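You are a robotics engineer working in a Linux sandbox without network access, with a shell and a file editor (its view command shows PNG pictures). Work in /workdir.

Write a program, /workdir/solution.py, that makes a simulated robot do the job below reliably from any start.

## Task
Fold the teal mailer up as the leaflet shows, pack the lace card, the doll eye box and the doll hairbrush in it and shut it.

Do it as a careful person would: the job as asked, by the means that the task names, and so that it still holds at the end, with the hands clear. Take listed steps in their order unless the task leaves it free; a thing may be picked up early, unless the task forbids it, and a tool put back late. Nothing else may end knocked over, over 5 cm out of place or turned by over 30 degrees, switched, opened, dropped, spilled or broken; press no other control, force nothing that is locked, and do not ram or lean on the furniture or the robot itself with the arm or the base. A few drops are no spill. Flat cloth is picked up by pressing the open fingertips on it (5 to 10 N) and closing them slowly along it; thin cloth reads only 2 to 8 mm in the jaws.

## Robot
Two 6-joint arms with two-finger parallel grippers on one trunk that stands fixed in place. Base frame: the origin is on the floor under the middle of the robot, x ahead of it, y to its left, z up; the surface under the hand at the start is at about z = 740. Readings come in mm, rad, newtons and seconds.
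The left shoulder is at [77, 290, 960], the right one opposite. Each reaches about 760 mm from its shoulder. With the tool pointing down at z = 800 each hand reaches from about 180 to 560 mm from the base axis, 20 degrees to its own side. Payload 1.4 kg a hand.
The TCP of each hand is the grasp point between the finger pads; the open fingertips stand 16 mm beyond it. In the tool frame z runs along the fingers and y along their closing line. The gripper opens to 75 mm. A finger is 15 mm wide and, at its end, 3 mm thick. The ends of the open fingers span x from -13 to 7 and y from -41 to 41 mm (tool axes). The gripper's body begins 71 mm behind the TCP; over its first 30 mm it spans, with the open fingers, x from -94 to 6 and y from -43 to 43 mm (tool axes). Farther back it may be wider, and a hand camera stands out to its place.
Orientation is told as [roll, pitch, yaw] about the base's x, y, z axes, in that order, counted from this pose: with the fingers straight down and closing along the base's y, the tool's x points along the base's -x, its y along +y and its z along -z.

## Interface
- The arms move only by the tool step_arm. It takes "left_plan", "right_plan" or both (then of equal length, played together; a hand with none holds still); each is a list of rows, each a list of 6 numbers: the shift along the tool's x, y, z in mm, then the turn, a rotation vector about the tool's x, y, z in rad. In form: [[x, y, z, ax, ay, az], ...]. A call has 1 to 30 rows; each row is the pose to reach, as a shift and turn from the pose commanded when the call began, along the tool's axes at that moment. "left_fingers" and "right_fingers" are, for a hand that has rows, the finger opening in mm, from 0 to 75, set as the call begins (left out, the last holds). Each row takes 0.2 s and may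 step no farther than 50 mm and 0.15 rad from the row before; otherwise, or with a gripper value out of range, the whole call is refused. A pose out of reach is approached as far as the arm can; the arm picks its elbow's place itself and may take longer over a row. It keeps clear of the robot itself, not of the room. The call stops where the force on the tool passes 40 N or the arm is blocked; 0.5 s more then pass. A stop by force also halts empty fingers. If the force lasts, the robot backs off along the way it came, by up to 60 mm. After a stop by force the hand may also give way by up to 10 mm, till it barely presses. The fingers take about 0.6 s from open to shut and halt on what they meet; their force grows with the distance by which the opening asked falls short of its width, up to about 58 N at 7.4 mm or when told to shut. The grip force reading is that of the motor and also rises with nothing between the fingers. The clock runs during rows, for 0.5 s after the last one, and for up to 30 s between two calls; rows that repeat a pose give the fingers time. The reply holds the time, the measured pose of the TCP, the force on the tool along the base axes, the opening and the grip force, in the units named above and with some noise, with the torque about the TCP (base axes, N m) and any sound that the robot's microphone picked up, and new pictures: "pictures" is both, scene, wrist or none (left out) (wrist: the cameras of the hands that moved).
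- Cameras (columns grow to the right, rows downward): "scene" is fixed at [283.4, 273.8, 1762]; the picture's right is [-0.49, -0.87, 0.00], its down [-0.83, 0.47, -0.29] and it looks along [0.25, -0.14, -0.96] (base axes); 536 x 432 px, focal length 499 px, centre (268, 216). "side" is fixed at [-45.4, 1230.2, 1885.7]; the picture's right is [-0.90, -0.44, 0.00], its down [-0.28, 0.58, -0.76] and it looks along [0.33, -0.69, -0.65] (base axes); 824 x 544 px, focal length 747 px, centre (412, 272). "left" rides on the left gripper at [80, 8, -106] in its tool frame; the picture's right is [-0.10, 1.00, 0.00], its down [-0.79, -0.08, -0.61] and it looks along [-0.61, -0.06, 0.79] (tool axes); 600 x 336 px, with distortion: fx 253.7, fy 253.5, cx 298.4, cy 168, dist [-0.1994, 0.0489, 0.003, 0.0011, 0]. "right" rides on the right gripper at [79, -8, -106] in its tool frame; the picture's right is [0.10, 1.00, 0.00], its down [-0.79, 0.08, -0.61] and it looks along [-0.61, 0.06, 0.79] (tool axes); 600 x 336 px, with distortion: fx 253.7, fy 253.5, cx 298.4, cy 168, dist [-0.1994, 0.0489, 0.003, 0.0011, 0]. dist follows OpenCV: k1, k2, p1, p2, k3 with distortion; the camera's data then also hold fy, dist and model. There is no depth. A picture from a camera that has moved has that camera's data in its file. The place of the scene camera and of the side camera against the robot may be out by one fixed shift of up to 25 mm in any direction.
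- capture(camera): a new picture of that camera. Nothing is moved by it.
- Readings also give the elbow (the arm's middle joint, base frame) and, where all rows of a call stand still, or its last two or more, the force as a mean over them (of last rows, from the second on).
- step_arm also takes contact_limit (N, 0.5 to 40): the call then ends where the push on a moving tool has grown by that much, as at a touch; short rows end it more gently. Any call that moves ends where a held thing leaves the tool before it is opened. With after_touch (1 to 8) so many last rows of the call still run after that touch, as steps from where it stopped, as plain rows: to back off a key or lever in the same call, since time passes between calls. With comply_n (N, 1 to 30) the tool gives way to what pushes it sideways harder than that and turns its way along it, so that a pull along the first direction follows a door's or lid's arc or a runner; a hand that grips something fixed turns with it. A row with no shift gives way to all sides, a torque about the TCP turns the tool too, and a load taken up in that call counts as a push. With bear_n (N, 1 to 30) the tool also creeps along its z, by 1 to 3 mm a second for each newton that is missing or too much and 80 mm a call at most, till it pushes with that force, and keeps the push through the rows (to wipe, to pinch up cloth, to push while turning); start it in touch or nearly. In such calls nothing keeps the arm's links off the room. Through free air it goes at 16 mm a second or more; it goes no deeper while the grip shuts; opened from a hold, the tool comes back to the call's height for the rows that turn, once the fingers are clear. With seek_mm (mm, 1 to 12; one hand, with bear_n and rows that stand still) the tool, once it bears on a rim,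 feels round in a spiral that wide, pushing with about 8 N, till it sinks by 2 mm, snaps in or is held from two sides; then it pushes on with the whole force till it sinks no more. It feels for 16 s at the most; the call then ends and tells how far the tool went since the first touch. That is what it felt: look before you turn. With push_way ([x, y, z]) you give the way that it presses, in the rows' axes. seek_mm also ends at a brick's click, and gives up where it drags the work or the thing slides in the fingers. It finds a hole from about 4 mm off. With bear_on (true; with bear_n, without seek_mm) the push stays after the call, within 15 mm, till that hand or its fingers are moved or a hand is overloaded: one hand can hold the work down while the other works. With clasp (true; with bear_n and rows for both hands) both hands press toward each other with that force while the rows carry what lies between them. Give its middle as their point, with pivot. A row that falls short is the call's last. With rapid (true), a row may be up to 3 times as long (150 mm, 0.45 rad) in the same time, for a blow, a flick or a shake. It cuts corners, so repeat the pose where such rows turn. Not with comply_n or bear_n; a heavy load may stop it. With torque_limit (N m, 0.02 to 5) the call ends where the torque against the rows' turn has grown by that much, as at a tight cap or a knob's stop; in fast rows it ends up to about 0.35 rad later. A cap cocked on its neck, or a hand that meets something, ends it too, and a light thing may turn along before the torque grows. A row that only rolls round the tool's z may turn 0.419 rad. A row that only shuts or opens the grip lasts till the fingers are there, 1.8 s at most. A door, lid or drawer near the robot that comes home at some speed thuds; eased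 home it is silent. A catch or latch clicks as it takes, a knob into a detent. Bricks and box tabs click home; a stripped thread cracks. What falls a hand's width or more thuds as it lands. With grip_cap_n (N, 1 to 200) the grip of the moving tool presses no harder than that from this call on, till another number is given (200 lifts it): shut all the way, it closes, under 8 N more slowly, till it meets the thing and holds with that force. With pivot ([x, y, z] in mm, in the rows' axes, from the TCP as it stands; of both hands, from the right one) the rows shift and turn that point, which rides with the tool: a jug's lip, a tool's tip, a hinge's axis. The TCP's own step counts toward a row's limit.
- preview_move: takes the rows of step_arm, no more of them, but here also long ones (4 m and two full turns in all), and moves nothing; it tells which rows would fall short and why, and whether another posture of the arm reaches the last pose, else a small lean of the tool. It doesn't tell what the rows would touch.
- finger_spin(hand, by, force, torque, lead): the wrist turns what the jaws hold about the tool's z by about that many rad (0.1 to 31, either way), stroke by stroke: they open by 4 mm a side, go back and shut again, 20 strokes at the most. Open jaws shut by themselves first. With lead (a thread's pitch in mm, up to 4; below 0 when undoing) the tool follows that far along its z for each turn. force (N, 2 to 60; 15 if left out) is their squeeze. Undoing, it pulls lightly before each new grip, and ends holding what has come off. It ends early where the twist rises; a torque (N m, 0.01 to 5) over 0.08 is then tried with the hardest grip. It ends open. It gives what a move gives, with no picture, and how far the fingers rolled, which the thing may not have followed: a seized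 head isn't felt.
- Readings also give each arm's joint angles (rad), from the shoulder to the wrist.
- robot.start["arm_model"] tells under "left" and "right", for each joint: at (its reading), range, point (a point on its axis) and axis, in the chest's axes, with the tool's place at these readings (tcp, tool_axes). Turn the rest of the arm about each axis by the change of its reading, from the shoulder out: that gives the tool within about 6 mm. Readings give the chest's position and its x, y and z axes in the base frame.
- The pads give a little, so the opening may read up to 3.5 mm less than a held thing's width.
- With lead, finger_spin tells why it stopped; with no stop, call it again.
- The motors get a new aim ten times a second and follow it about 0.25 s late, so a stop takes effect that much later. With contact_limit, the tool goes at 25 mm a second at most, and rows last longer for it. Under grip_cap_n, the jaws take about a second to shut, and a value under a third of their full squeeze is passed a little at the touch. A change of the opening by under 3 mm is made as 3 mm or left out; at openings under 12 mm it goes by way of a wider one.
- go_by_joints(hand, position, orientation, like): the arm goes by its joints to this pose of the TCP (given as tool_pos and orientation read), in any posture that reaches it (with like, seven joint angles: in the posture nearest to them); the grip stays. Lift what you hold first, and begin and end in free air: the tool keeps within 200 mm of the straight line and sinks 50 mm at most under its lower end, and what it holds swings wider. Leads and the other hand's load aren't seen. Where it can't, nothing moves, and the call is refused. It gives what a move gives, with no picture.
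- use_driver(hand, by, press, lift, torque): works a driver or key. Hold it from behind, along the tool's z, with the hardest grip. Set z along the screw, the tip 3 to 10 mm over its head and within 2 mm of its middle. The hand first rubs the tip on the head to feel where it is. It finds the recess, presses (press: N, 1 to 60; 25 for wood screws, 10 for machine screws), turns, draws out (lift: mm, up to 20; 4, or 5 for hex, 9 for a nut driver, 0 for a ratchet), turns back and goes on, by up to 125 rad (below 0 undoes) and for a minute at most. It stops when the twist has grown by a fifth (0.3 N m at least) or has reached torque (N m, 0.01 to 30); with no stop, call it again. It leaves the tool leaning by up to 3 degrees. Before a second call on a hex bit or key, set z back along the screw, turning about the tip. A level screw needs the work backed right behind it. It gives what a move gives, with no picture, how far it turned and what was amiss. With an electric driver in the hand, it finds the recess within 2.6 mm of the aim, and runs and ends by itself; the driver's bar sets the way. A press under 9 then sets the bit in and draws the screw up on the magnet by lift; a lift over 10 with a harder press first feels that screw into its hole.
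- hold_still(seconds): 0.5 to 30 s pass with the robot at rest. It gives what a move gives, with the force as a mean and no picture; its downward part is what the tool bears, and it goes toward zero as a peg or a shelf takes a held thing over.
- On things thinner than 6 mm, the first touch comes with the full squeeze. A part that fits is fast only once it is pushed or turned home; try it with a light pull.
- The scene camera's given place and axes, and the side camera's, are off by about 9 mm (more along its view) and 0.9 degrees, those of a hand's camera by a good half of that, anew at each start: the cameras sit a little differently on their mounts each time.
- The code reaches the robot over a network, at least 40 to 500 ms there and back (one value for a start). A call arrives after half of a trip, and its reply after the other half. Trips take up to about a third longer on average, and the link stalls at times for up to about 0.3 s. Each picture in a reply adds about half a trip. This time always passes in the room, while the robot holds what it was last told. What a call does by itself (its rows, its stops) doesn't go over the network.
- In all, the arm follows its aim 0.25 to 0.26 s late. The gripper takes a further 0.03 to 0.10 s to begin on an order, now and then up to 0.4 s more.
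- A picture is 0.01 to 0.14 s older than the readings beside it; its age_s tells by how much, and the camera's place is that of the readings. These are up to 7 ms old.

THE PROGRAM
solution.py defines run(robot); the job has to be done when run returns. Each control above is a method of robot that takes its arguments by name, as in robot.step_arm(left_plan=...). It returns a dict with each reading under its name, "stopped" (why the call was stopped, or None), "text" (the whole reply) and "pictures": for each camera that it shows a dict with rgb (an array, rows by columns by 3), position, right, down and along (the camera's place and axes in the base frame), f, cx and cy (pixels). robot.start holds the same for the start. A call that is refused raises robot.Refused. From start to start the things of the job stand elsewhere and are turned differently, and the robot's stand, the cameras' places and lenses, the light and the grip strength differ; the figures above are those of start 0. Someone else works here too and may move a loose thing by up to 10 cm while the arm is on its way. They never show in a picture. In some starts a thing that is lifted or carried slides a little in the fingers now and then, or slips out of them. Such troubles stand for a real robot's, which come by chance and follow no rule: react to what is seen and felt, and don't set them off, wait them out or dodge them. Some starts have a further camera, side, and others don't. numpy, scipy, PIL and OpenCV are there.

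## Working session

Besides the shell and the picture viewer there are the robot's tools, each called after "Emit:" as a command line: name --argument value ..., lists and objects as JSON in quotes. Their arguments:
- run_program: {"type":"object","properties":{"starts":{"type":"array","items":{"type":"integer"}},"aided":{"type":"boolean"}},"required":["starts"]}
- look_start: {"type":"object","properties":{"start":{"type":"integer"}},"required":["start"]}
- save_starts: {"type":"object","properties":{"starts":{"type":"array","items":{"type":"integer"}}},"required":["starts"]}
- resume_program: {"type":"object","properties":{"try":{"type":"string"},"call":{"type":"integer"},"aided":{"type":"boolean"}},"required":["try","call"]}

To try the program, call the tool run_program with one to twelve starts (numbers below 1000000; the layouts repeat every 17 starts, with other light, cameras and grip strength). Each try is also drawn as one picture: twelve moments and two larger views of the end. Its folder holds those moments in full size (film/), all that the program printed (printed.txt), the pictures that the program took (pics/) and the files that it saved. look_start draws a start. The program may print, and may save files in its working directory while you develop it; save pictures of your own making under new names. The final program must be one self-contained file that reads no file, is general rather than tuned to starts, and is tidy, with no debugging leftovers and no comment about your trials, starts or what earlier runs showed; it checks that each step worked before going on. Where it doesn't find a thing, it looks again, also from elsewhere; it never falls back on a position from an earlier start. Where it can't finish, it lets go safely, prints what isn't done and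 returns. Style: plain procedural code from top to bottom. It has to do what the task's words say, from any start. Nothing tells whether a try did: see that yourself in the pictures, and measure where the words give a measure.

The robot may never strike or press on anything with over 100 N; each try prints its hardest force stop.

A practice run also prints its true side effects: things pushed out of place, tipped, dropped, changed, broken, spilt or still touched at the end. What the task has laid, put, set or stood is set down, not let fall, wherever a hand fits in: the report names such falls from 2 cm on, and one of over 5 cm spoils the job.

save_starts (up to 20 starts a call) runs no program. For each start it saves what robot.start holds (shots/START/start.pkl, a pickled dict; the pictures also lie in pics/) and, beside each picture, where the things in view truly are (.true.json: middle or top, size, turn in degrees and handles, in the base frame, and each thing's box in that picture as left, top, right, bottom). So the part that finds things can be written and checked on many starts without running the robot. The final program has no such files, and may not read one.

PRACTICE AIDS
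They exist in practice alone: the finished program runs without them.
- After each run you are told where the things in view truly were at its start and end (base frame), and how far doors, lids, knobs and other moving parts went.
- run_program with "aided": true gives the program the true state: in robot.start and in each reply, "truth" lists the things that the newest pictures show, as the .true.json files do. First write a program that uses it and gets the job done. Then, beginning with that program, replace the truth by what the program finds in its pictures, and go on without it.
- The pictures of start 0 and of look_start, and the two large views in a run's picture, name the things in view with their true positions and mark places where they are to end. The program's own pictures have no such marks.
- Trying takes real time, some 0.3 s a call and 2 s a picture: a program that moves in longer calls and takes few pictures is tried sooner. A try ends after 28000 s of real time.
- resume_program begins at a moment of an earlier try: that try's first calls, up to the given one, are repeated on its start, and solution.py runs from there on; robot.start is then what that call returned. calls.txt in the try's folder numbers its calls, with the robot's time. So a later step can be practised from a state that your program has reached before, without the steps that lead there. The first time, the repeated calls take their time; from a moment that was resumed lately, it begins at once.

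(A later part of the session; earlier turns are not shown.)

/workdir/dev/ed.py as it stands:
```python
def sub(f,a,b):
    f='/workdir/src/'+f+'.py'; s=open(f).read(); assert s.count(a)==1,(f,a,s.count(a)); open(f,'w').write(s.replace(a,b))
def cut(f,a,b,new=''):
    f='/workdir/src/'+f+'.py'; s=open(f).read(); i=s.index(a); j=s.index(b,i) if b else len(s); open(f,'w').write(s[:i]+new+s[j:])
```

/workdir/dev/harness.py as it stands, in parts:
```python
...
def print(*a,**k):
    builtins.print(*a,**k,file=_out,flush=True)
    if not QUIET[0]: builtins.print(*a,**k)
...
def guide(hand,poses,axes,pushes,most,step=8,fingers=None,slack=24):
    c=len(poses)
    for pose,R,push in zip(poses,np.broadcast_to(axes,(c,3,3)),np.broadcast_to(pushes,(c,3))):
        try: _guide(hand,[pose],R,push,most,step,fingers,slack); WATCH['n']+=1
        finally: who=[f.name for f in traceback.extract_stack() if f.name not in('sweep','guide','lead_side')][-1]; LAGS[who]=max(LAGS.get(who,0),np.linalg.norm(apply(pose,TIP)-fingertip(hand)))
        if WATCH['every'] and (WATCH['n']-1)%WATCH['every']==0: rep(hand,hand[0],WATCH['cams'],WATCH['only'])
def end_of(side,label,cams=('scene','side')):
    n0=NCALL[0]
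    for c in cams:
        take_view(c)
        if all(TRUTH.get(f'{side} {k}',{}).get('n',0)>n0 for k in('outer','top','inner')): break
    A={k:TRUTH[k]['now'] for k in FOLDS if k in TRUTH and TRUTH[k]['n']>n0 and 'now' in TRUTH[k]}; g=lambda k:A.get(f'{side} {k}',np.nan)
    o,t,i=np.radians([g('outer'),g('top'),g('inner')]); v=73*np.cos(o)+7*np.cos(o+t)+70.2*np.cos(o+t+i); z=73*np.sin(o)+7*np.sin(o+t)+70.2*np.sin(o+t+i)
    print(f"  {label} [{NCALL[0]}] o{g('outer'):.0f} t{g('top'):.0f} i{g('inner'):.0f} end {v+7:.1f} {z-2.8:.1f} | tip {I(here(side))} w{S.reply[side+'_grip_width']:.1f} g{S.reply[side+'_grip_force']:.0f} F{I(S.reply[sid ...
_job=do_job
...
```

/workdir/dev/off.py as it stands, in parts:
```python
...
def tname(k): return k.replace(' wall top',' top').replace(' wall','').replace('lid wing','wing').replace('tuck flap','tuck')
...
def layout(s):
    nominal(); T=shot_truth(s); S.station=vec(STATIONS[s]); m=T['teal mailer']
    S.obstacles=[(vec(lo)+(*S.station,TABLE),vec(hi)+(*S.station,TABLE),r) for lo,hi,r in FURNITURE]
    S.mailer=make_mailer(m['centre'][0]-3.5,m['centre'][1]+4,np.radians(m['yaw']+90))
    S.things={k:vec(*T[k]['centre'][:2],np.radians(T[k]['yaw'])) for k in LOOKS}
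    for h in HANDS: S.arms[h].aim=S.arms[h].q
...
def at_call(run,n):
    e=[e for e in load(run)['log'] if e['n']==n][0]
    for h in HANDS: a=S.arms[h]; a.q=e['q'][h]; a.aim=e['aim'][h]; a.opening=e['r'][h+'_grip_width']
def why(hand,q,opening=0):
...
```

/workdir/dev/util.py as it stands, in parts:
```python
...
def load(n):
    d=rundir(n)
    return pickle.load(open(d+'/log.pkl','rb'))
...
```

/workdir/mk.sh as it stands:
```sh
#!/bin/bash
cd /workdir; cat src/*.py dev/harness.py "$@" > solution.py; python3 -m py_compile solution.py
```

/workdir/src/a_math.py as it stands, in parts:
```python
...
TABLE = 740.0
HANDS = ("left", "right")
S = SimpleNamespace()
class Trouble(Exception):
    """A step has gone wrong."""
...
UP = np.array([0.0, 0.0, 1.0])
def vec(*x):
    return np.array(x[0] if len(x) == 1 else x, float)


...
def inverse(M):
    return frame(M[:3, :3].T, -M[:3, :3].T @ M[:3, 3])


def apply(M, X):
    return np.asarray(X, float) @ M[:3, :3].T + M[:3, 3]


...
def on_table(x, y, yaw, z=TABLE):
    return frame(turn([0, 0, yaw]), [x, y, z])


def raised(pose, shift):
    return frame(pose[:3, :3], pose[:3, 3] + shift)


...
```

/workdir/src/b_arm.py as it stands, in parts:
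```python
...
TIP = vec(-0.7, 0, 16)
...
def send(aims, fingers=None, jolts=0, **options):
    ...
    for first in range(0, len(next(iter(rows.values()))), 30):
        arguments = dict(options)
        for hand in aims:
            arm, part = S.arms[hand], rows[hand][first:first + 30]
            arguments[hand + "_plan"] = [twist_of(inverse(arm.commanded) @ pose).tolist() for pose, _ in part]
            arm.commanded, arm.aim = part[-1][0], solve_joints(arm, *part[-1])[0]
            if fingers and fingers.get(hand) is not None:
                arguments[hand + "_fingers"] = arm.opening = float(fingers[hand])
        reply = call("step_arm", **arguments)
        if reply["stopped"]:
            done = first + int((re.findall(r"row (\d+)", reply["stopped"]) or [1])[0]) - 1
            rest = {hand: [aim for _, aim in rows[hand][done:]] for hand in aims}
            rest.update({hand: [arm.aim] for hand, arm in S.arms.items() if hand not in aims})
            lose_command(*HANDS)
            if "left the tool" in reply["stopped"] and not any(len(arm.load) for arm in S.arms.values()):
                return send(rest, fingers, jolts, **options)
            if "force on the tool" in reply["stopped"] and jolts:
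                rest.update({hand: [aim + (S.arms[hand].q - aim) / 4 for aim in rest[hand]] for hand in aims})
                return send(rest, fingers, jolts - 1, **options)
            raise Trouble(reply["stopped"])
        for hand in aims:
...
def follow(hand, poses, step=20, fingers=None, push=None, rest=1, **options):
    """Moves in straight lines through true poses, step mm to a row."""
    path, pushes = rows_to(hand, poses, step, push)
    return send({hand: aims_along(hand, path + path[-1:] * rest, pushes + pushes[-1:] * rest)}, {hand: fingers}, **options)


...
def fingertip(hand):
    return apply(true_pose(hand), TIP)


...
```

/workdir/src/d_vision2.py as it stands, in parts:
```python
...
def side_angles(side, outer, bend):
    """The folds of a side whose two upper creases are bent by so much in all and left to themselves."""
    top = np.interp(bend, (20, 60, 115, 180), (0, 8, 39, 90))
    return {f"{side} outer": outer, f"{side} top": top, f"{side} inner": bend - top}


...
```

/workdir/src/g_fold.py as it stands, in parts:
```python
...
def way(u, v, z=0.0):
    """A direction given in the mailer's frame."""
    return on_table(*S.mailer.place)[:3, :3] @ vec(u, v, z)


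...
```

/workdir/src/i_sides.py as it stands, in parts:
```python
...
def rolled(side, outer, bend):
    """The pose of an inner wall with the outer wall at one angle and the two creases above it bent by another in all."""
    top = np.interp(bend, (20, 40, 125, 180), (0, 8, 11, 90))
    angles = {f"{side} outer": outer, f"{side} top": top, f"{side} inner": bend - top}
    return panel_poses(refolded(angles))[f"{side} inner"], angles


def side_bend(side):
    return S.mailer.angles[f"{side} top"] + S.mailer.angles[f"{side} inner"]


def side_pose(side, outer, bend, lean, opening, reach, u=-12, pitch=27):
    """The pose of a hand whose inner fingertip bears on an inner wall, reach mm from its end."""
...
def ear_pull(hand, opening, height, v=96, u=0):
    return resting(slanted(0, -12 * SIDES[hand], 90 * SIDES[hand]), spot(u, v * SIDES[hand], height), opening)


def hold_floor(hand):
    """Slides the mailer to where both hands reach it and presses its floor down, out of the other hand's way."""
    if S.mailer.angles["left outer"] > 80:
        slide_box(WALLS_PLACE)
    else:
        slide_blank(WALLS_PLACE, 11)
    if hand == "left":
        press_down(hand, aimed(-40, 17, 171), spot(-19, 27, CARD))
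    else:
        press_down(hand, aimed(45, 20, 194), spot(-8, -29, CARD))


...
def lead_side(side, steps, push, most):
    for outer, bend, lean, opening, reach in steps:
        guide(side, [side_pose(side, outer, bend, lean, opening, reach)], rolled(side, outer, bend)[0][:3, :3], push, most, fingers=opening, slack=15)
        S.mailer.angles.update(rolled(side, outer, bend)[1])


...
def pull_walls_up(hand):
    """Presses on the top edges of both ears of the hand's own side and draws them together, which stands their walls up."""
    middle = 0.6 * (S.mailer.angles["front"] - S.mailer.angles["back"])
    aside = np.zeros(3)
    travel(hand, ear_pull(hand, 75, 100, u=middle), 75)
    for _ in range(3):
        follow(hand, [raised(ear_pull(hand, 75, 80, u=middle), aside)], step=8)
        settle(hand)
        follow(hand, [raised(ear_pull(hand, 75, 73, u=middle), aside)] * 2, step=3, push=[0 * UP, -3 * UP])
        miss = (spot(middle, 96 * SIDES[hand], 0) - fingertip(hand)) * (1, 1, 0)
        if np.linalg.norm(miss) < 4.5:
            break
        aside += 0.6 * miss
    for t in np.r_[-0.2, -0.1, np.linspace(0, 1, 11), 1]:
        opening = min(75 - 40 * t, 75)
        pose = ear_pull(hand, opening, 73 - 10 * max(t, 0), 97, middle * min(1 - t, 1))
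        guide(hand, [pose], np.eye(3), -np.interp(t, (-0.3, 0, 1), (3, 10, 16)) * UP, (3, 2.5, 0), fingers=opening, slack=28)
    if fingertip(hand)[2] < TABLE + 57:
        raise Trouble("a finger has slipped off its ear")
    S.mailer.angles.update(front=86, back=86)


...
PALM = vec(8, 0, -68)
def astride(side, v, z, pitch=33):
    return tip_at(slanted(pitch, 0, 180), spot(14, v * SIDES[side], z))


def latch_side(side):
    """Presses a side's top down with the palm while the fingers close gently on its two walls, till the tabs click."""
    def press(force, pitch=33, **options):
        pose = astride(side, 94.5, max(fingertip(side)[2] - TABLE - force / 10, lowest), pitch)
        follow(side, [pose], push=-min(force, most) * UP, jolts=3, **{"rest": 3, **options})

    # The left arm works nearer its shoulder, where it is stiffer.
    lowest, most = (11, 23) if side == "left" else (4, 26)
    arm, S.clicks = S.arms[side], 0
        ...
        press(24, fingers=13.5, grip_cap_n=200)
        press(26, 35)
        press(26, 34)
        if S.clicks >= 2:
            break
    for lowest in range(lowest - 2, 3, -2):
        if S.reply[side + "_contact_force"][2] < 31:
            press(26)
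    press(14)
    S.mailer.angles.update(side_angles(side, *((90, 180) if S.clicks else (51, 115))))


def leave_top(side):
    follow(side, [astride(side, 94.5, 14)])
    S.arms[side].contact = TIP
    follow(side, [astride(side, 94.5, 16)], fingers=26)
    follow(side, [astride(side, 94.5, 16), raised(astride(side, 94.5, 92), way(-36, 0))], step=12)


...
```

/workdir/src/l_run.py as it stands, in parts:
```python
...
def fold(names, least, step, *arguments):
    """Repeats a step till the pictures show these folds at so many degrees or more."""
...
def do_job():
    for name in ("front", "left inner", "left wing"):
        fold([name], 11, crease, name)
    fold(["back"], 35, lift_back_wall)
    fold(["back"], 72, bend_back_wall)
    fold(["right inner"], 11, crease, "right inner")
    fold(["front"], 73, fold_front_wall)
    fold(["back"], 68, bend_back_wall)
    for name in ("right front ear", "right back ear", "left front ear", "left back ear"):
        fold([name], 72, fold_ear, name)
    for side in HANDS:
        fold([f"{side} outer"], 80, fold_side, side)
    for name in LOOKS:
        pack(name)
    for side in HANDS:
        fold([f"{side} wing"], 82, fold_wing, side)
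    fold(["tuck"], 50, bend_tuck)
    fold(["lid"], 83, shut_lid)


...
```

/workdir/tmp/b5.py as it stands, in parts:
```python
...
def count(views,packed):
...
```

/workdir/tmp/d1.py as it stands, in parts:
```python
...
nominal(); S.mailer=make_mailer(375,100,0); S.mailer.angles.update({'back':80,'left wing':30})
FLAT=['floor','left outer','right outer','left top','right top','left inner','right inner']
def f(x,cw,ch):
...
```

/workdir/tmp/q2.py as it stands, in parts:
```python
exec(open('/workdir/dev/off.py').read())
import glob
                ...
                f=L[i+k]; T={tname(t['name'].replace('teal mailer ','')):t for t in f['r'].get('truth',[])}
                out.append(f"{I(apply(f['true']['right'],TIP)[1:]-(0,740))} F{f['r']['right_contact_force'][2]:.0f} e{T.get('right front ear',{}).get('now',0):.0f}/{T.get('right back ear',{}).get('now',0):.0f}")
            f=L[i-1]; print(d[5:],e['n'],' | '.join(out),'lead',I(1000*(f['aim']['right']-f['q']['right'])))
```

```bash
cd /workdir && cat > tmp/q3.py <<'E'
exec(open('/workdir/dev/off.py').read())
import glob
I=lambda x:' '.join('%d'%round(v) for v in x)
for d in sys.argv[1:]:
    L=load(d)['log']; print(d)
    for i,e in enumerate(L):
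        T={tname(t['name'].replace('teal mailer ','')):t for t in e['r'].get('truth',[])}; g=lambda k:T.get(k,{}).get('now',np.nan)
        h='left'; R=e['true'][h][:3,:3]; tip=apply(e['true'][h],TIP)
        if e['name']=='step_arm' and g('left top')>45 and tip[2]<762 and 55<np.degrees(np.arcsin(-R[2,2]))<62 and e['r'][h+'_grip_width']<25 and abs(R[1,2])<.15 and 'teal mailer' in T:
            m=T['teal mailer']; M=inverse(on_table(*m['centre'][:2],np.radians(m['yaw']+90))); Rm=M[:3,:3]@R
            print(' ',e['n'],'top %.1f in %.1f out %.1f fr %.1f bk %.1f e %.0f %.0f'%(g('left top'),g('left inner'),g('left outer'),g('front'),g('back'),g('left front ear'),g('left back ear')),'tip',I(apply(M,tip)),'palm',I(apply(M,apply(e['true'][h],vec(8,0,-68)))),'roll %.1f yaw %.1f'%(np.degrees(Rm[2,1]),np.degrees(Rm[0,1])),'w%.1f g%.0f F%s'%(e['r'][h+'_grip_width'],e['r'][h+'_grip_force'],I(e['r'][h+'_contact_force'])),'C'*e['r']['text'].count('click'))
E
python3 tmp/q3.py 112.152 112.150 | awk '/^112/{c=0} {c++; if(c<32) print}'
```

```text
112.152
  588 top 51.1 in 123.6 out 90.4 fr 84.7 bk nan e 90 90 tip 12 94 19 palm -40 93 86 roll 0.9 yaw -0.6 w13.9 g6 F-1 0 0 
  589 top 51.4 in 122.7 out 90.3 fr 84.9 bk 87.4 e 90 90 tip 12 95 15 palm -40 95 82 roll 0.1 yaw 0.2 w16.2 g1 F0 -1 5 
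  590 top 68.9 in 106.2 out 89.7 fr 86.8 bk 88.8 e 90 90 tip 12 95 13 palm -40 96 79 roll -0.5 yaw 0.4 w14.9 g0 F-3 0 15 
  591 top 69.0 in 107.7 out 90.1 fr 87.2 bk 89.1 e 90 90 tip 12 96 13 palm -40 96 79 roll -0.3 yaw 0.3 w12.5 g4 F-6 2 16 
  592 top 68.8 in 109.7 out 90.3 fr 91.1 bk 88.2 e 90 90 tip 12 96 13 palm -40 97 79 roll -0.2 yaw 0.2 w10.6 g8 F-6 0 19 
  593 top 69.8 in 110.3 out 90.3 fr 91.1 bk 88.1 e 90 90 tip 12 97 13 palm -40 97 79 roll -0.1 yaw 0.2 w8.9 g23 F-6 1 16 
  594 top 69.9 in 110.1 out 90.3 fr 91.1 bk 88.1 e 90 90 tip 11 97 12 palm -40 98 79 roll -0.0 yaw 0.3 w8.9 g22 F-5 1 23 
  595 top 70.2 in 109.9 out 90.3 fr 91.1 bk 88.1 e 90 90 tip 11 98 12 palm -41 98 78 roll 0.1 yaw 0.3 w8.9 g23 F-6 1 26 
  596 top 70.6 in 109.5 out 90.3 fr 91.1 bk 88.1 e 90 90 tip 10 98 9 palm -42 98 76 roll 0.2 yaw 0.3 w8.9 g22 F-8 2 26 
  597 top 71.0 in 109.0 out 90.2 fr 91.1 bk 88.1 e 90 90 tip 9 98 9 palm -42 98 76 roll 0.3 yaw 0.2 w8.9 g23 F-3 1 26 
  598 top 70.1 in 108.1 out 89.8 fr 91.1 bk 87.9 e 90 90 tip 8 97 8 palm -43 97 75 roll -0.1 yaw 0.0 w13.9 g0 F-3 0 29 
  599 top 70.0 in 108.1 out 89.8 fr 91.1 bk 87.8 e 90 90 tip 12 97 13 palm -42 97 78 roll -0.4 yaw -0.0 w13.9 g0 F-1 -2 25 
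  600 top 70.0 in 108.1 out 89.8 fr 91.1 bk 87.8 e 90 90 tip 11 97 10 palm -42 97 76 roll -0.0 yaw -0.1 w13.9 g0 F-6 -1 28 
  601 top 69.8 in 108.3 out 89.8 fr 91.1 bk 83.0 e 90 90 tip 12 96 12 palm -40 97 79 roll -0.0 yaw 0.0 w13.9 g0 F-4 0 22 
  602 top 69.5 in 108.6 out 89.9 fr 91.1 bk 83.0 e 90 90 tip 12 97 12 palm -40 98 79 roll -0.2 yaw 0.3 w11.2 g2 F-3 0 24 
  603 top 69.7 in 110.3 out 89.9 fr 91.1 bk 83.0 e 90 90 tip 12 98 12 palm -40 98 79 roll -0.2 yaw 0.3 w9.2 g9 F-3 1 24 
  604 top 69.8 in 110.2 out 89.9 fr 91.1 bk 83.0 e 90 90 tip 12 98 12 palm -40 98 79 roll -0.1 yaw 0.3 w9.2 g6 F-1 0 26 
  605 top 70.0 in 110.1 out 89.9 fr 91.1 bk 83.0 e 90 90 tip 11 98 12 palm -41 99 78 roll -0.1 yaw 0.2 w9.2 g6 F-2 0 27 
  606 top 70.1 in 110.0 out 89.9 fr 91.1 bk 83.0 e 90 90 tip 10 98 9 palm -41 99 76 roll -0.0 yaw 0.3 w9.2 g7 F-6 2 28 
  607 top 70.2 in 109.8 out 89.9 fr 91.1 bk 83.0 e 90 90 tip 7 100 8 palm -44 100 75 roll 0.1 yaw 0.2 w9.2 g7 F-3 0 29 
  608 top 69.6 in 107.5 out 89.8 fr 91.1 bk 83.0 e 90 90 tip 10 98 9 palm -41 97 76 roll 0.2 yaw -0.5 w13.5 g1 F-4 1 27 
  609 top 70.0 in 107.1 out 89.8 fr 91.1 bk 83.0 e 90 90 tip 13 98 14 palm -42 98 78 roll -0.7 yaw -0.6 w13.2 g0 F-2 0 26 
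  610 top 69.6 in 107.4 out 89.8 fr 91.1 bk 83.0 e 90 90 tip 11 98 10 palm -42 97 76 roll -0.1 yaw -0.7 w13.2 g0 F-5 1 28 
  611 top 69.4 in 107.7 out 89.8 fr 91.1 bk 83.0 e 90 90 tip 13 97 13 palm -39 97 80 roll -0.3 yaw -0.7 w13.2 g0 F-5 0 12 
  612 top 69.3 in 109.2 out 89.9 fr 91.1 bk 83.0 e 90 90 tip 13 97 13 palm -39 97 80 roll -0.3 yaw -0.4 w10.9 g3 F0 -2 12 
  613 top 69.2 in 110.8 out 90.0 fr 91.1 bk 83.0 e 90 90 tip 13 98 13 palm -39 98 80 roll -0.3 yaw -0.4 w8.6 g37 F0 -1 11 
  614 top 69.2 in 110.8 out 90.0 fr 91.1 bk 83.0 e 90 90 tip 12 98 12 palm -40 98 79 roll -0.3 yaw -0.3 w8.6 g37 F0 -1 24 
  615 top 69.2 in 110.8 out 90.0 fr 91.1 bk 83.0 e 90 90 tip 11 98 12 palm -40 98 79 roll -0.2 yaw -0.3 w8.6 g37 F0 -1 26 
  616 top 69.2 in 110.8 out 90.0 fr 91.1 bk 83.0 e 90 90 tip 8 99 8 palm -43 99 76 roll -0.0 yaw -0.3 w8.6 g37 F0 0 28 
  617 top 69.3 in 110.8 out 90.0 fr 91.1 bk 83.0 e 90 90 tip 10 99 9 palm -41 98 76 roll -0.0 yaw -0.3 w8.6 g37 F-4 0 28 
112.150
  604 top 52.8 in 121.8 out 90.3 fr nan bk 84.0 e 90 90 tip 12 86 18 palm -41 86 83 roll 0.3 yaw 0.7 w14.1 g3 F-1 0 0 
  605 top 54.0 in 121.1 out 90.3 fr nan bk 84.0 e 90 90 tip 12 86 17 palm -41 88 83 roll -0.4 yaw 1.1 w13.8 g2 F1 -1 3 
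  606 top 56.1 in 119.5 out 90.3 fr nan bk 83.9 e 90 90 tip 12 87 14 palm -41 89 81 roll -0.2 yaw 1.2 w13.4 g1 F-4 1 13 
  607 top 61.1 in 118.6 out 90.3 fr nan bk 83.9 e 90 90 tip 12 89 14 palm -41 90 80 roll 0.1 yaw 0.8 w8.6 g25 F0 1 16 
  608 top 61.3 in 118.4 out 90.3 fr nan bk 83.9 e 90 90 tip 11 89 13 palm -41 89 79 roll 0.1 yaw 1.0 w8.6 g25 F0 1 23 
  609 top 61.4 in 118.3 out 90.3 fr nan bk 83.9 e 90 90 tip 11 89 12 palm -42 90 79 roll 0.1 yaw 0.9 w8.6 g25 F-4 1 27 
  610 top 61.6 in 118.1 out 90.3 fr nan bk 83.9 e 90 90 tip 7 90 8 palm -44 91 75 roll 0.4 yaw 0.9 w8.6 g25 F-2 0 28 
  611 top 61.8 in 117.9 out 90.3 fr nan bk 83.9 e 90 90 tip 9 89 9 palm -43 90 76 roll 0.3 yaw 0.8 w8.6 g24 F-7 2 30 
  612 top 67.2 in 108.9 out 89.9 fr nan bk 83.9 e 90 90 tip 7 88 8 palm -45 89 74 roll 0.3 yaw 0.7 w13.8 g1 F-2 1 28 
  613 top 69.9 in 106.2 out 89.7 fr nan bk 84.0 e 90 90 tip 11 88 13 palm -44 89 77 roll 0.0 yaw 0.5 w13.8 g0 F-1 0 24 
  614 top 70.0 in 106.2 out 89.7 fr nan bk 83.9 e 90 90 tip 10 87 10 palm -43 88 75 roll 0.1 yaw 0.9 w13.8 g1 F-6 -1 27 
  615 top 69.9 in 106.3 out 89.7 fr nan bk 83.9 e 90 90 tip 11 87 12 palm -41 88 79 roll 0.1 yaw 0.9 w13.8 g1 F-4 -1 23 
  616 top 70.7 in 109.4 out 90.0 fr nan bk 83.9 e 90 90 tip 11 88 12 palm -41 89 78 roll 0.2 yaw 0.8 w9.0 g23 F-2 1 24 
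  617 top 70.8 in 109.3 out 90.0 fr nan bk 84.0 e 90 90 tip 11 89 12 palm -41 89 78 roll 0.1 yaw 0.8 w9.0 g23 F-1 0 25 
  618 top 71.1 in 109.0 out 90.0 fr nan bk 84.0 e 90 90 tip 9 89 11 palm -43 90 77 roll 0.3 yaw 0.7 w9.0 g23 F0 2 27 
  619 top 71.3 in 108.8 out 90.0 fr nan bk 84.0 e 90 90 tip 10 89 9 palm -42 89 76 roll 0.3 yaw 0.9 w9.0 g23 F-5 2 27 
  620 top 71.6 in 108.5 out 90.0 fr nan bk 84.0 e 90 90 tip 8 89 10 palm -44 90 77 roll 0.3 yaw 0.8 w9.0 g22 F1 0 27 
  621 top 69.7 in 109.1 out 89.9 fr nan bk 83.9 e 90 90 tip 9 87 9 palm -43 87 75 roll 0.2 yaw 0.9 w13.8 g1 F-6 2 29 
  623 top 69.7 in 109.1 out 89.8 fr nan bk 83.9 e 90 90 tip 11 87 10 palm -43 88 75 roll 0.0 yaw 0.8 w13.8 g0 F-4 -1 27 
  624 top 69.6 in 109.2 out 89.8 fr nan bk 83.9 e 90 90 tip 12 87 13 palm -40 88 80 roll 0.0 yaw 0.9 w13.8 g0 F-5 -1 13 
  625 top 70.1 in 110.0 out 90.0 fr nan bk 83.9 e 90 90 tip 12 89 13 palm -40 89 79 roll 0.3 yaw 0.7 w9.3 g6 F-1 -2 12 
  626 top 72.5 in 107.6 out 89.9 fr nan bk 83.9 e 90 90 tip 12 89 12 palm -41 90 78 roll -0.0 yaw 0.8 w9.3 g6 F0 -1 23 
  627 top 83.0 in 97.3 out 89.7 fr 90.3 bk 88.6 e 90 90 tip 12 89 11 palm -41 89 77 roll 0.3 yaw 0.5 w9.3 g4 F-4 0 24 CC
  628 top 90.7 in 89.7 out 90.1 fr 90.5 bk 87.9 e 90 90 tip 10 84 9 palm -42 85 75 roll 0.6 yaw 1.4 w13.4 g0 F-3 1 26 
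  630 top 90.7 in 89.6 out 89.7 fr 90.4 bk 87.9 e 90 90 tip 12 86 10 palm -42 87 75 roll 0.0 yaw 1.0 w13.4 g0 F-4 0 26 
  631 top 90.7 in 89.6 out 89.7 fr 90.4 bk 87.9 e 90 90 tip 9 87 7 palm -43 87 73 roll 0.4 yaw 1.0 w13.4 g0 F-6 0 27 
  632 top 90.7 in 89.6 out 89.7 fr 90.4 bk 87.9 e 90 90 tip 7 89 6 palm -45 89 72 roll 0.2 yaw 1.0 w13.4 g0 F-4 -1 31 
  633 top 90.7 in 89.6 out 89.6 fr 90.4 bk 87.9 e 90 90 tip 13 87 11 palm -40 88 76 roll -0.1 yaw 0.9 w13.4 g0 F-9 0 27 
  634 top 91.6 in 88.8 out 90.2 fr 88.9 bk 87.2 e 90 90 tip 13 88 10 palm -40 89 76 roll -0.0 yaw 0.7 w13.4 g0 F-6 1 26 
  635 top 90.7 in 88.8 out 89.6 fr 88.9 bk 87.6 e 90 90 tip 12 87 16 palm -42 86 81 roll 0.1 yaw -1.2 w13.4 g0 F1 0 -2 
```

```bash
cd /workdir && python3 - <<'E'
import sys; sys.path.insert(0,'dev')
from ed import *
sub('b_arm',"rest.update({hand: [arm.aim] for hand, arm in S.arms.items() if hand not in aims})","rest.update({hand: list(np.linspace(arm.q, arm.aim, 5)[1:]) for hand, arm in S.arms.items() if hand not in aims})")
sub('i_sides',"""        pose = ear_pull(hand, opening, 73 - 10 * max(t, 0), 97, middle * min(1 - t, 1))
""","""        pose = ear_pull(hand, opening, 73 - 10 * max(t, 0), 97 + 3.5 * max(t, 0), middle * min(1 - t, 1))
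""")
sub('i_sides','''which stands their walls up."""''','''which stands their walls up.

    The ears are kept a little open, as they would give way inward.
    """''')
sub('i_sides',"""    press(14)
    S.mailer.angles.update(side_angles(side, *((90, 180) if S.clicks else (51, 115))))


def leave_top(side):
    follow(side, [astride(side, 94.5, 14)])
    S.arms[side].contact = TIP
    follow(side, [astride(side, 94.5, 16)], fingers=26)
    follow(side, [astride(side, 94.5, 16), raised(astride(side, 94.5, 92), way(-36, 0))], step=12)
""","""    if not S.clicks:
        let_side_go(side)
        raise Trouble(f"the {side} tabs did not click")
    press(14)
    S.mailer.angles.update(side_angles(side, 90, 180))


def let_side_go(side):
    \"\"\"Lets a side that is not latched spring back between the opening fingers, so that it does not cling to them.\"\"\"
    S.arms[side].contact = TIP
    follow(side, [astride(side, 94.5, 20)])
    for step in ((90, 140, 1, 45, 12, 12, 33), (90, 122, 3, 58, 13, -4, 29), (88, 109, 4, 66, 17), (70, 108, 22, 72, 22), (54, 108, 38, 75, 22)):
        follow(side, [side_pose(side, *step)], step=8, fingers=step[3])
    S.mailer.angles.update(side_angles(side, 51, 115))


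def leave_top(side):
    follow(side, [astride(side, 94.5, 14)])
    S.arms[side].contact = TIP
    follow(side, [astride(side, 94.5, 16)], fingers=26)
    follow(side, [astride(side, 94.5, 16), raised(astride(side, 94.5, 92), way(-36, 0))], step=12)
""")
E
grep -n "jammed\|not between" -B1 -A1 src/i_sides.py; grep -h "jammed\|not between" runs/*/out.txt | wc -l; grep -l "jammed\|not between" runs/*/out.txt
```

```text
168-    if S.reply[side + "_grip_width"] > 21:
169:        raise Trouble(f"the {side} inner wall is jammed")
170-    arm.contact = PALM
--
176-        if S.reply[side + "_grip_width"] < 6:
177:            raise Trouble(f"the {side} walls are not between the fingers")
178-        for force in (16, 19, 22, 24):
1
runs/086_start1/out.txt
```

```bash
cd /workdir && python3 - <<'E'
import sys; sys.path.insert(0,'dev')
from ed import *
cut('i_sides','def latch_side(side):','def leave_top(side):','''def roll_in(side):
    """Turns the inner wall of an upright side down between the fingers."""
    steps = [(90, 89, 6, 75, 17), (90, 99, 5, 70, 14), (90, 110, 4, 63, 12)]
    lead_side(side, [step for step in steps if step[1] > side_bend(side)], (0, 0, 1.7), (1, 3, 3))
    for step in ((90, 122, 3, 55, 13, -4, 29), (90, 130, 2, 51, 12, 4, 31), (90, 140, 1, 45, 12, 12, 33)):
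        guide(side, [side_pose(side, *step)], rolled(side, *step[:2])[0][:3, :3], (0, 0, 1.5), (2, 3, 4), fingers=step[3])
    guide(side, [astride(side, 79, 30), astride(side, 81, 25)], np.eye(3), -UP, (2, 2, 3))
    follow(side, [astride(side, 94, 20)], step=3, fingers=15, rest=6, push=-2 * UP)


def roll_out(side):
    """Lets a side that is not latched spring back between the opening fingers, so that it does not cling to them."""
    S.arms[side].contact = TIP
    follow(side, [astride(side, 94.5, 20)])
    for step in ((90, 140, 1, 45, 12, 12, 33), (90, 122, 3, 58, 13, -4, 29), (88, 109, 4, 66, 17), (70, 108, 22, 72, 22), (54, 108, 38, 75, 22)):
        follow(side, [side_pose(side, *step)], step=8, fingers=step[3], grip_cap_n=200)
    S.mailer.angles.update(side_angles(side, 51, 115))


def press_top(side):
    """Presses a side's top down with the palm while the fingers close gently on its two walls. Tells whether the tabs clicked."""
    def press(force, pitch=33, **options):
        pose = astride(side, 94.5, max(fingertip(side)[2] - TABLE - force / 10, lowest), pitch)
        follow(side, [pose], push=-min(force, most) * UP, jolts=3, **{"rest": 3, **options})

    # The left arm works nearer its shoulder, where it is stiffer.
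    lowest, most = (11, 23) if side == "left" else (4, 26)
    S.arms[side].contact = PALM
    for light in (9, 15, 5, 12, 7):
        press(light, fingers=15)
        for squeeze in (3, 7, 13):
            if S.reply[side + "_grip_width"] > 10.3:
                press(light, fingers=0, grip_cap_n=squeeze, rest=8)
        if S.reply[side + "_grip_width"] < 6:
            return False
        for force in (16, 19, 22, 24):
            if S.clicks < 2:
                press(force, grip_cap_n=3)
        press(24, fingers=13.5, grip_cap_n=200)
        press(26, 35)
        press(26, 34)
        if S.clicks >= 2:
            break
    for lowest in range(lowest - 2, 3, -2):
        if S.reply[side + "_contact_force"][2] < 31:
            press(26)
    press(14)
    return S.clicks > 0


def latch_side(side):
    S.clicks = 0
    roll_in(side)
    if S.reply[side + "_grip_width"] > 21 or not press_top(side):
        roll_out(side)
        raise Trouble(f"the {side} side has not latched")
    S.mailer.angles.update(side_angles(side, 90, 180))


''')
E
cat > dev/x.py <<'E'
RESUME=('112_start152',534); QUIET[0]=False
FAIL={'left':1,'right':1}
_pt=press_top
def press_top(side):
    if FAIL[side]:
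        FAIL[side]-=1; S.arms[side].contact=PALM
        follow(side,[astride(side,94.5,14)],push=-14*UP,fingers=14,rest=4); end_of(side,'inj'); return False
    r=_pt(side); end_of(side,'pressed'); return r
def main():
    for side in HANDS: fold([f"{side} outer"], 80, fold_side, side)
E
./mk.sh dev/x.py
```

```text
(no output)
```

Emit:
resume_program --try "runs/112_start152" --call 534 --aided true

```text
start 152: the program ran to its end; ended at 1729 s after 450 calls; force stops 0; side effects: none; picture: runs/113_start152/film.png
truly, at the start (base frame, mm): teal mailer middle [369.0, 112.0, 741.0], turned -122.0 degrees; lace card middle [321.0, -270.0, 748.0], turned 26.0 degrees; teal mailer inside top [372.0, 110.0, 743.0], turned -122.0 degrees; doll eye box middle [355.0, -187.0, 748.0], turned -105.0 degrees; doll hairbrush middle [542.0, -216.0, 748.0], turned -110.0 degrees; teal mailer right front ear middle [222.0, 58.0, 741.0], turned to -0.0 degrees (shut 90.0, open 0.0); teal mailer front wall middle [285.0, 163.0, 741.0], turned to 0.0 degrees (shut 90.0, open 0.0); teal mailer right outer wall middle [298.0, -3.0, 741.0], turned to -0.0 degrees (shut 90.0, open 0.0); pinned hair strip middle [341.0, -358.0, 756.0], turned -180.0 degrees; teal mailer right wall top middle [277.0, -37.0, 741.0], turned to 0.0 degrees (shut 90.0, open 0.0); pinned hair strip middle [397.0, -358.0, 756.0], turned -180.0 degrees; pinned hair strip middle [285.0, -358.0, 756.0], turned 180.0 degrees; teal mailer right inner wall middle [256.0, -70.0, 741.0], turned to 0.0 degrees (shut 90.0, open 0.0); teal mailer right back ear middle [387.0, -43.0, 741.0], turned to 0.0 degrees (shut 90.0, open 0.0); teal mailer right lid wing middle [474.0, -87.0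, 741.0], turned to 0.0 degrees (shut 90.0, open 0.0); pinned hair strip middle [453.0, -358.0, 756.0], turned -180.0 degrees
truly, at the end (base frame, mm): teal mailer middle [336.0, 123.0, 741.0], turned -75.0 degrees; lace card middle [321.0, -270.0, 748.0], turned 26.0 degrees; teal mailer inside top [340.0, 124.0, 743.0], turned -75.0 degrees; doll eye box middle [432.0, -257.0, 748.0], turned -173.0 degrees; doll hairbrush middle [542.0, -216.0, 748.0], turned -110.0 degrees; teal mailer left lid wing middle [392.0, 253.0, 873.0], turned to 27.7 degrees (shut 90.0, open 0.0); teal mailer right inner wall middle [373.0, -19.0, 840.0], turned to 36.2 degrees (shut 90.0, open 0.0); teal mailer left inner wall middle [296.0, 274.0, 795.0], turned to 68.5 degrees (shut 90.0, open 0.0); teal mailer right wall top middle [373.0, -18.0, 801.0], turned to 3.8 degrees (shut 90.0, open 0.0); teal mailer right front ear middle [318.0, 20.0, 783.0], turned to 89.2 degrees (shut 90.0, open 0.0); teal mailer tuck flap middle [459.0, 155.0, 957.0], turned to -1.2 degrees (shut 90.0, open 0.0); teal mailer right lid wing middle [461.0, 37.0, 869.0], turned to 0.1 degrees (shut 90.0, open 0.0); teal mailer left back ear middle [355.0, 228.0, 783.0], turned to 84.7 degrees (shut 90.0, open 0.0); teal mailer left front ear middle [268.0, 207.0, 783.0], turned to 82.7 degrees (shut 90.0, open 0.0); teal mailer left wall top middle [292.0, 289.0, 761.0], turned to 36.9 degrees (shut 90.0, open 0.0); teal mailer lid middle [432.0, 148.0, 869.0], turned to -1.0 degrees (shut 90.0, open 0.0)
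truly, parts that move: teal mailer right front ear turns from 90 (shut) to 0 (open) degrees: -0 at the start, -17.4 to 166 on the way, 89.2 at the end; teal mailer front wall turns from 90 (shut) to 0 (open) degrees: 0 at the start, 0 to 143.3 on the way, 74.9 at the end; teal mailer right outer wall turns from 90 (shut) to 0 (open) degrees: -0 at the start, -0.1 to 92 on the way, 51.3 at the end; teal mailer right wall top turns from 90 (shut) to 0 (open) degrees: 0 at the start, -0.9 to 15.1 on the way, 3.8 at the end; teal mailer right inner wall turns from 90 (shut) to 0 (open) degrees: 0 at the start, -0.1 to 63.2 on the way, 36.2 at the end; teal mailer right back ear turns from 90 (shut) to 0 (open) degrees: 0 at the start, -22.7 to 167 on the way, 92 at the end; teal mailer right lid wing turns from 90 (shut) to 0 (open) degrees: 0 at the start, 0 to 0.1 on the way, 0.1 at the end; teal mailer left front ear turns from 90 (shut) to 0 (open) degrees: -0 at the start, -13.8 to 166.3 on the way, 82.7 at the end
1496 (385 115 0) off 5 3 0 s88 Louter=90/52 Ltop=90/36 Linner=90/75 RFear=88/90 fold_e~6 ck 851
  REACH 881 left h n: row 1 (row 1: the arm would meet the robot's body; short by 30.0 mm and 0.122 rad)
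  at 881 ['fold_side', 'grip_side', 'settle', 'send'] Backing off: the left arm was held back
  REACH 887 left h n: row 7 (row 7: joint 4 at its end (1 is at the shoulder); short by 9.0 mm and 0.105 rad)
  at 887 ['stand_by', 'travel', 'send'] Backing off: the left arm was held back
fold t1578 (341 125 15) off 5 2 -0 s63,38,34,89 back=74/74 LFear=88/83 Louter=94/16 Ltop=90/41 Linner=90/74 Router=52/51 Rinner=38/36 raise_~4 ck 898
fold_side t1596 (341 124 15) off 5 1 -0 s90 LFear=88/83 Ltop=90/41 Linner=90/74 ck 905
  REACH 908 left h n: row 5 (row 5: the arm would meet the robot's body; short by 12.0 mm and 0.0 rad)
  at 908 ['fold_side', 'hold_floor', 'slide_box', 'hold_side', 'grip_side', 'follow', 'send'] Backing off: the left arm was held back
fold t1619 (341 125 15) off 5 2 -0 s90 LFear=88/83 LBear=90/85 Louter=96/13 Ltop=90/38 Linner=90/72 Router=52 ck 919
fold_side t1627 (341 124 15) off 5 1 -0 s90 LFear=88/83 LBear=90/85 Ltop=90/38 Linner=90/72 ck 926
  REACH 930 left h n: row 5 (row 5: the arm would meet the robot's body; short by 10.0 mm and 0.0 rad)
  at 930 ['fold_side', 'hold_floor', 'slide_box', 'hold_side', 'grip_side', 'follow', 'send'] Backing off: the left arm was held back
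fold t1653 (341 125 15) off 5 2 -0 s90 LFear=88/83 LBear=90/85 Louter=95/13 Ltop=90/37 Linner=90/70 Router=52 ck 941
fold_side t1662 (341 125 15) off 5 2 -0 s89 LFear=89/83 LBear=90/85 Ltop=90/37 Linner=90/70 ck 948
  REACH 951 left h n: row 5 (row 5: the arm would meet the robot's body; short by 10.0 mm and 0.0 rad)
  at 951 ['fold_side', 'hold_floor', 'slide_box', 'hold_side', 'grip_side', 'follow', 'send'] Backing off: the left arm was held back
fold t1686 (341 125 15) off 5 2 -0 s89 LFear=89/83 LBear=90/85 Louter=95/13 Ltop=90/37 Linner=90/69 Router=52 ck 962
fold_side t1694 (341 125 15) off 5 2 -0 s90 LFear=90/83 LBear=90/85 Ltop=90/37 Linner=90/69 ck 969
  REACH 973 left h n: row 5 (row 5: the arm would meet the robot's body; short by 12.0 mm and 0.0 rad)
  at 973 ['fold_side', 'hold_floor', 'slide_box', 'hold_side', 'grip_side', 'follow', 'send'] Backing off: the left arm was held back
fold t1724 (340 125 15) off 4 2 -0 s89 LFear=90/83 LBear=90/85 Ltop=90/37 Linner=90/68 Router=51/51 ck 984
TROUBLE the mailer's right outer would not fold
real 447 cpu 40 sim 1728.6
```

```bash
cd /workdir && head -24 runs/113_start152/out.txt | cut -c1-250
```

```text
fold_side t960 (395 118 -1) off 4 3 0 s96 front=73 back=68 LFear=87/87 LBear=84/85 Lwing=28/28 Linner=22/22 RFear=84/86 RBear=87/84 Rinner=18/18 ck 541
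  inj [598] o90 t60 i115 end -4.1 3.6 | tip 12 94 14 w13.5 g0 F-5 -1 18 clicks 0
  at 604 ['fold_side', 'latch_side'] Backing off: the left side has not latched
fold t1075 (397 119 -0) off 5 3 -0 s94 back=77 Lwing=21/21 Louter=46/47 Ltop=41/32 Linner=67/75 RBear=85/73 raise_~5 pull_w~7 roll_i~7 ck 619
fold_side t1083 (397 119 -0) off 5 3 -0 s97 Ltop=41/32 Linner=67/75 RFear=85/83 RBear=74/73 ck 626
fold t1138 (397 119 -0) off 5 3 1 s92 LFear=88/81 LBear=85/77 Ltop=41/32 Linner=69/75 RBear=88/90 fold_e~5 ck 650
  pressed [754] o90 t70 i106 end -4.3 2.6 | tip 16 92 12 w13.9 g1 F-8 -1 27 clicks 0
  at 760 ['fold_side', 'latch_side'] Backing off: the left side has not latched
fold t1348 (412 115 -1) off 4 3 0 s93 back=90/91 Louter=91/88 Ltop=90/64 Linner=90/74 RFear=84/67 RBear=87/74 raise_~4 pull_w~10 roll_i~15 ck 775
fold_side t1357 (413 115 -1) off 5 3 0 s97 Ltop=90/64 Linner=90/74 RFear=68/67 RBear=77/74 ck 782
slide_box t1389 (386 114 1) off 5 3 1 s89 back=81 Lwing=28/27 Louter=90/52 Ltop=90/39 Linner=90/72 ck 804
fold t1442 (385 115 0) off 4 3 0 s89 Louter=90/52 Ltop=90/35 Linner=90/75 RBear=90/92 fold_e~4 ck 828
fold t1496 (385 115 0) off 5 3 0 s88 Louter=90/52 Ltop=90/36 Linner=90/75 RFear=88/90 fold_e~6 ck 851
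  REACH 881 left h n: row 1 (row 1: the arm would meet the robot's body; short by 30.0 mm and 0.122 rad)
  at 881 ['fold_side', 'grip_side', 'settle', 'send'] Backing off: the left arm was held back
  REACH 887 left h n: row 7 (row 7: joint 4 at its end (1 is at the shoulder); short by 9.0 mm and 0.105 rad)
  at 887 ['stand_by', 'travel', 'send'] Backing off: the left arm was held back
fold t1578 (341 125 15) off 5 2 -0 s63,38,34,89 back=74/74 LFear=88/83 Louter=94/16 Ltop=90/41 Linner=90/74 Router=52/51 Rinner=38/36 raise_~4 ck 898
fold_side t1596 (341 124 15) off 5 1 -0 s90 LFear=88/83 Ltop=90/41 Linner=90/74 ck 905
  REACH 908 left h n: row 5 (row 5: the arm would meet the robot's body; short by 12.0 mm and 0.0 rad)
  at 908 ['fold_side', 'hold_floor', 'slide_box', 'hold_side', 'grip_side', 'follow', 'send'] Backing off: the left arm was held back
fold t1619 (341 125 15) off 5 2 -0 s90 LFear=88/83 LBear=90/85 Louter=96/13 Ltop=90/38 Linner=90/72 Router=52 ck 919
fold_side t1627 (341 124 15) off 5 1 -0 s90 LFear=88/83 LBear=90/85 Ltop=90/38 Linner=90/72 ck 926
  REACH 930 left h n: row 5 (row 5: the arm would meet the robot's body; short by 10.0 mm and 0.0 rad)
```

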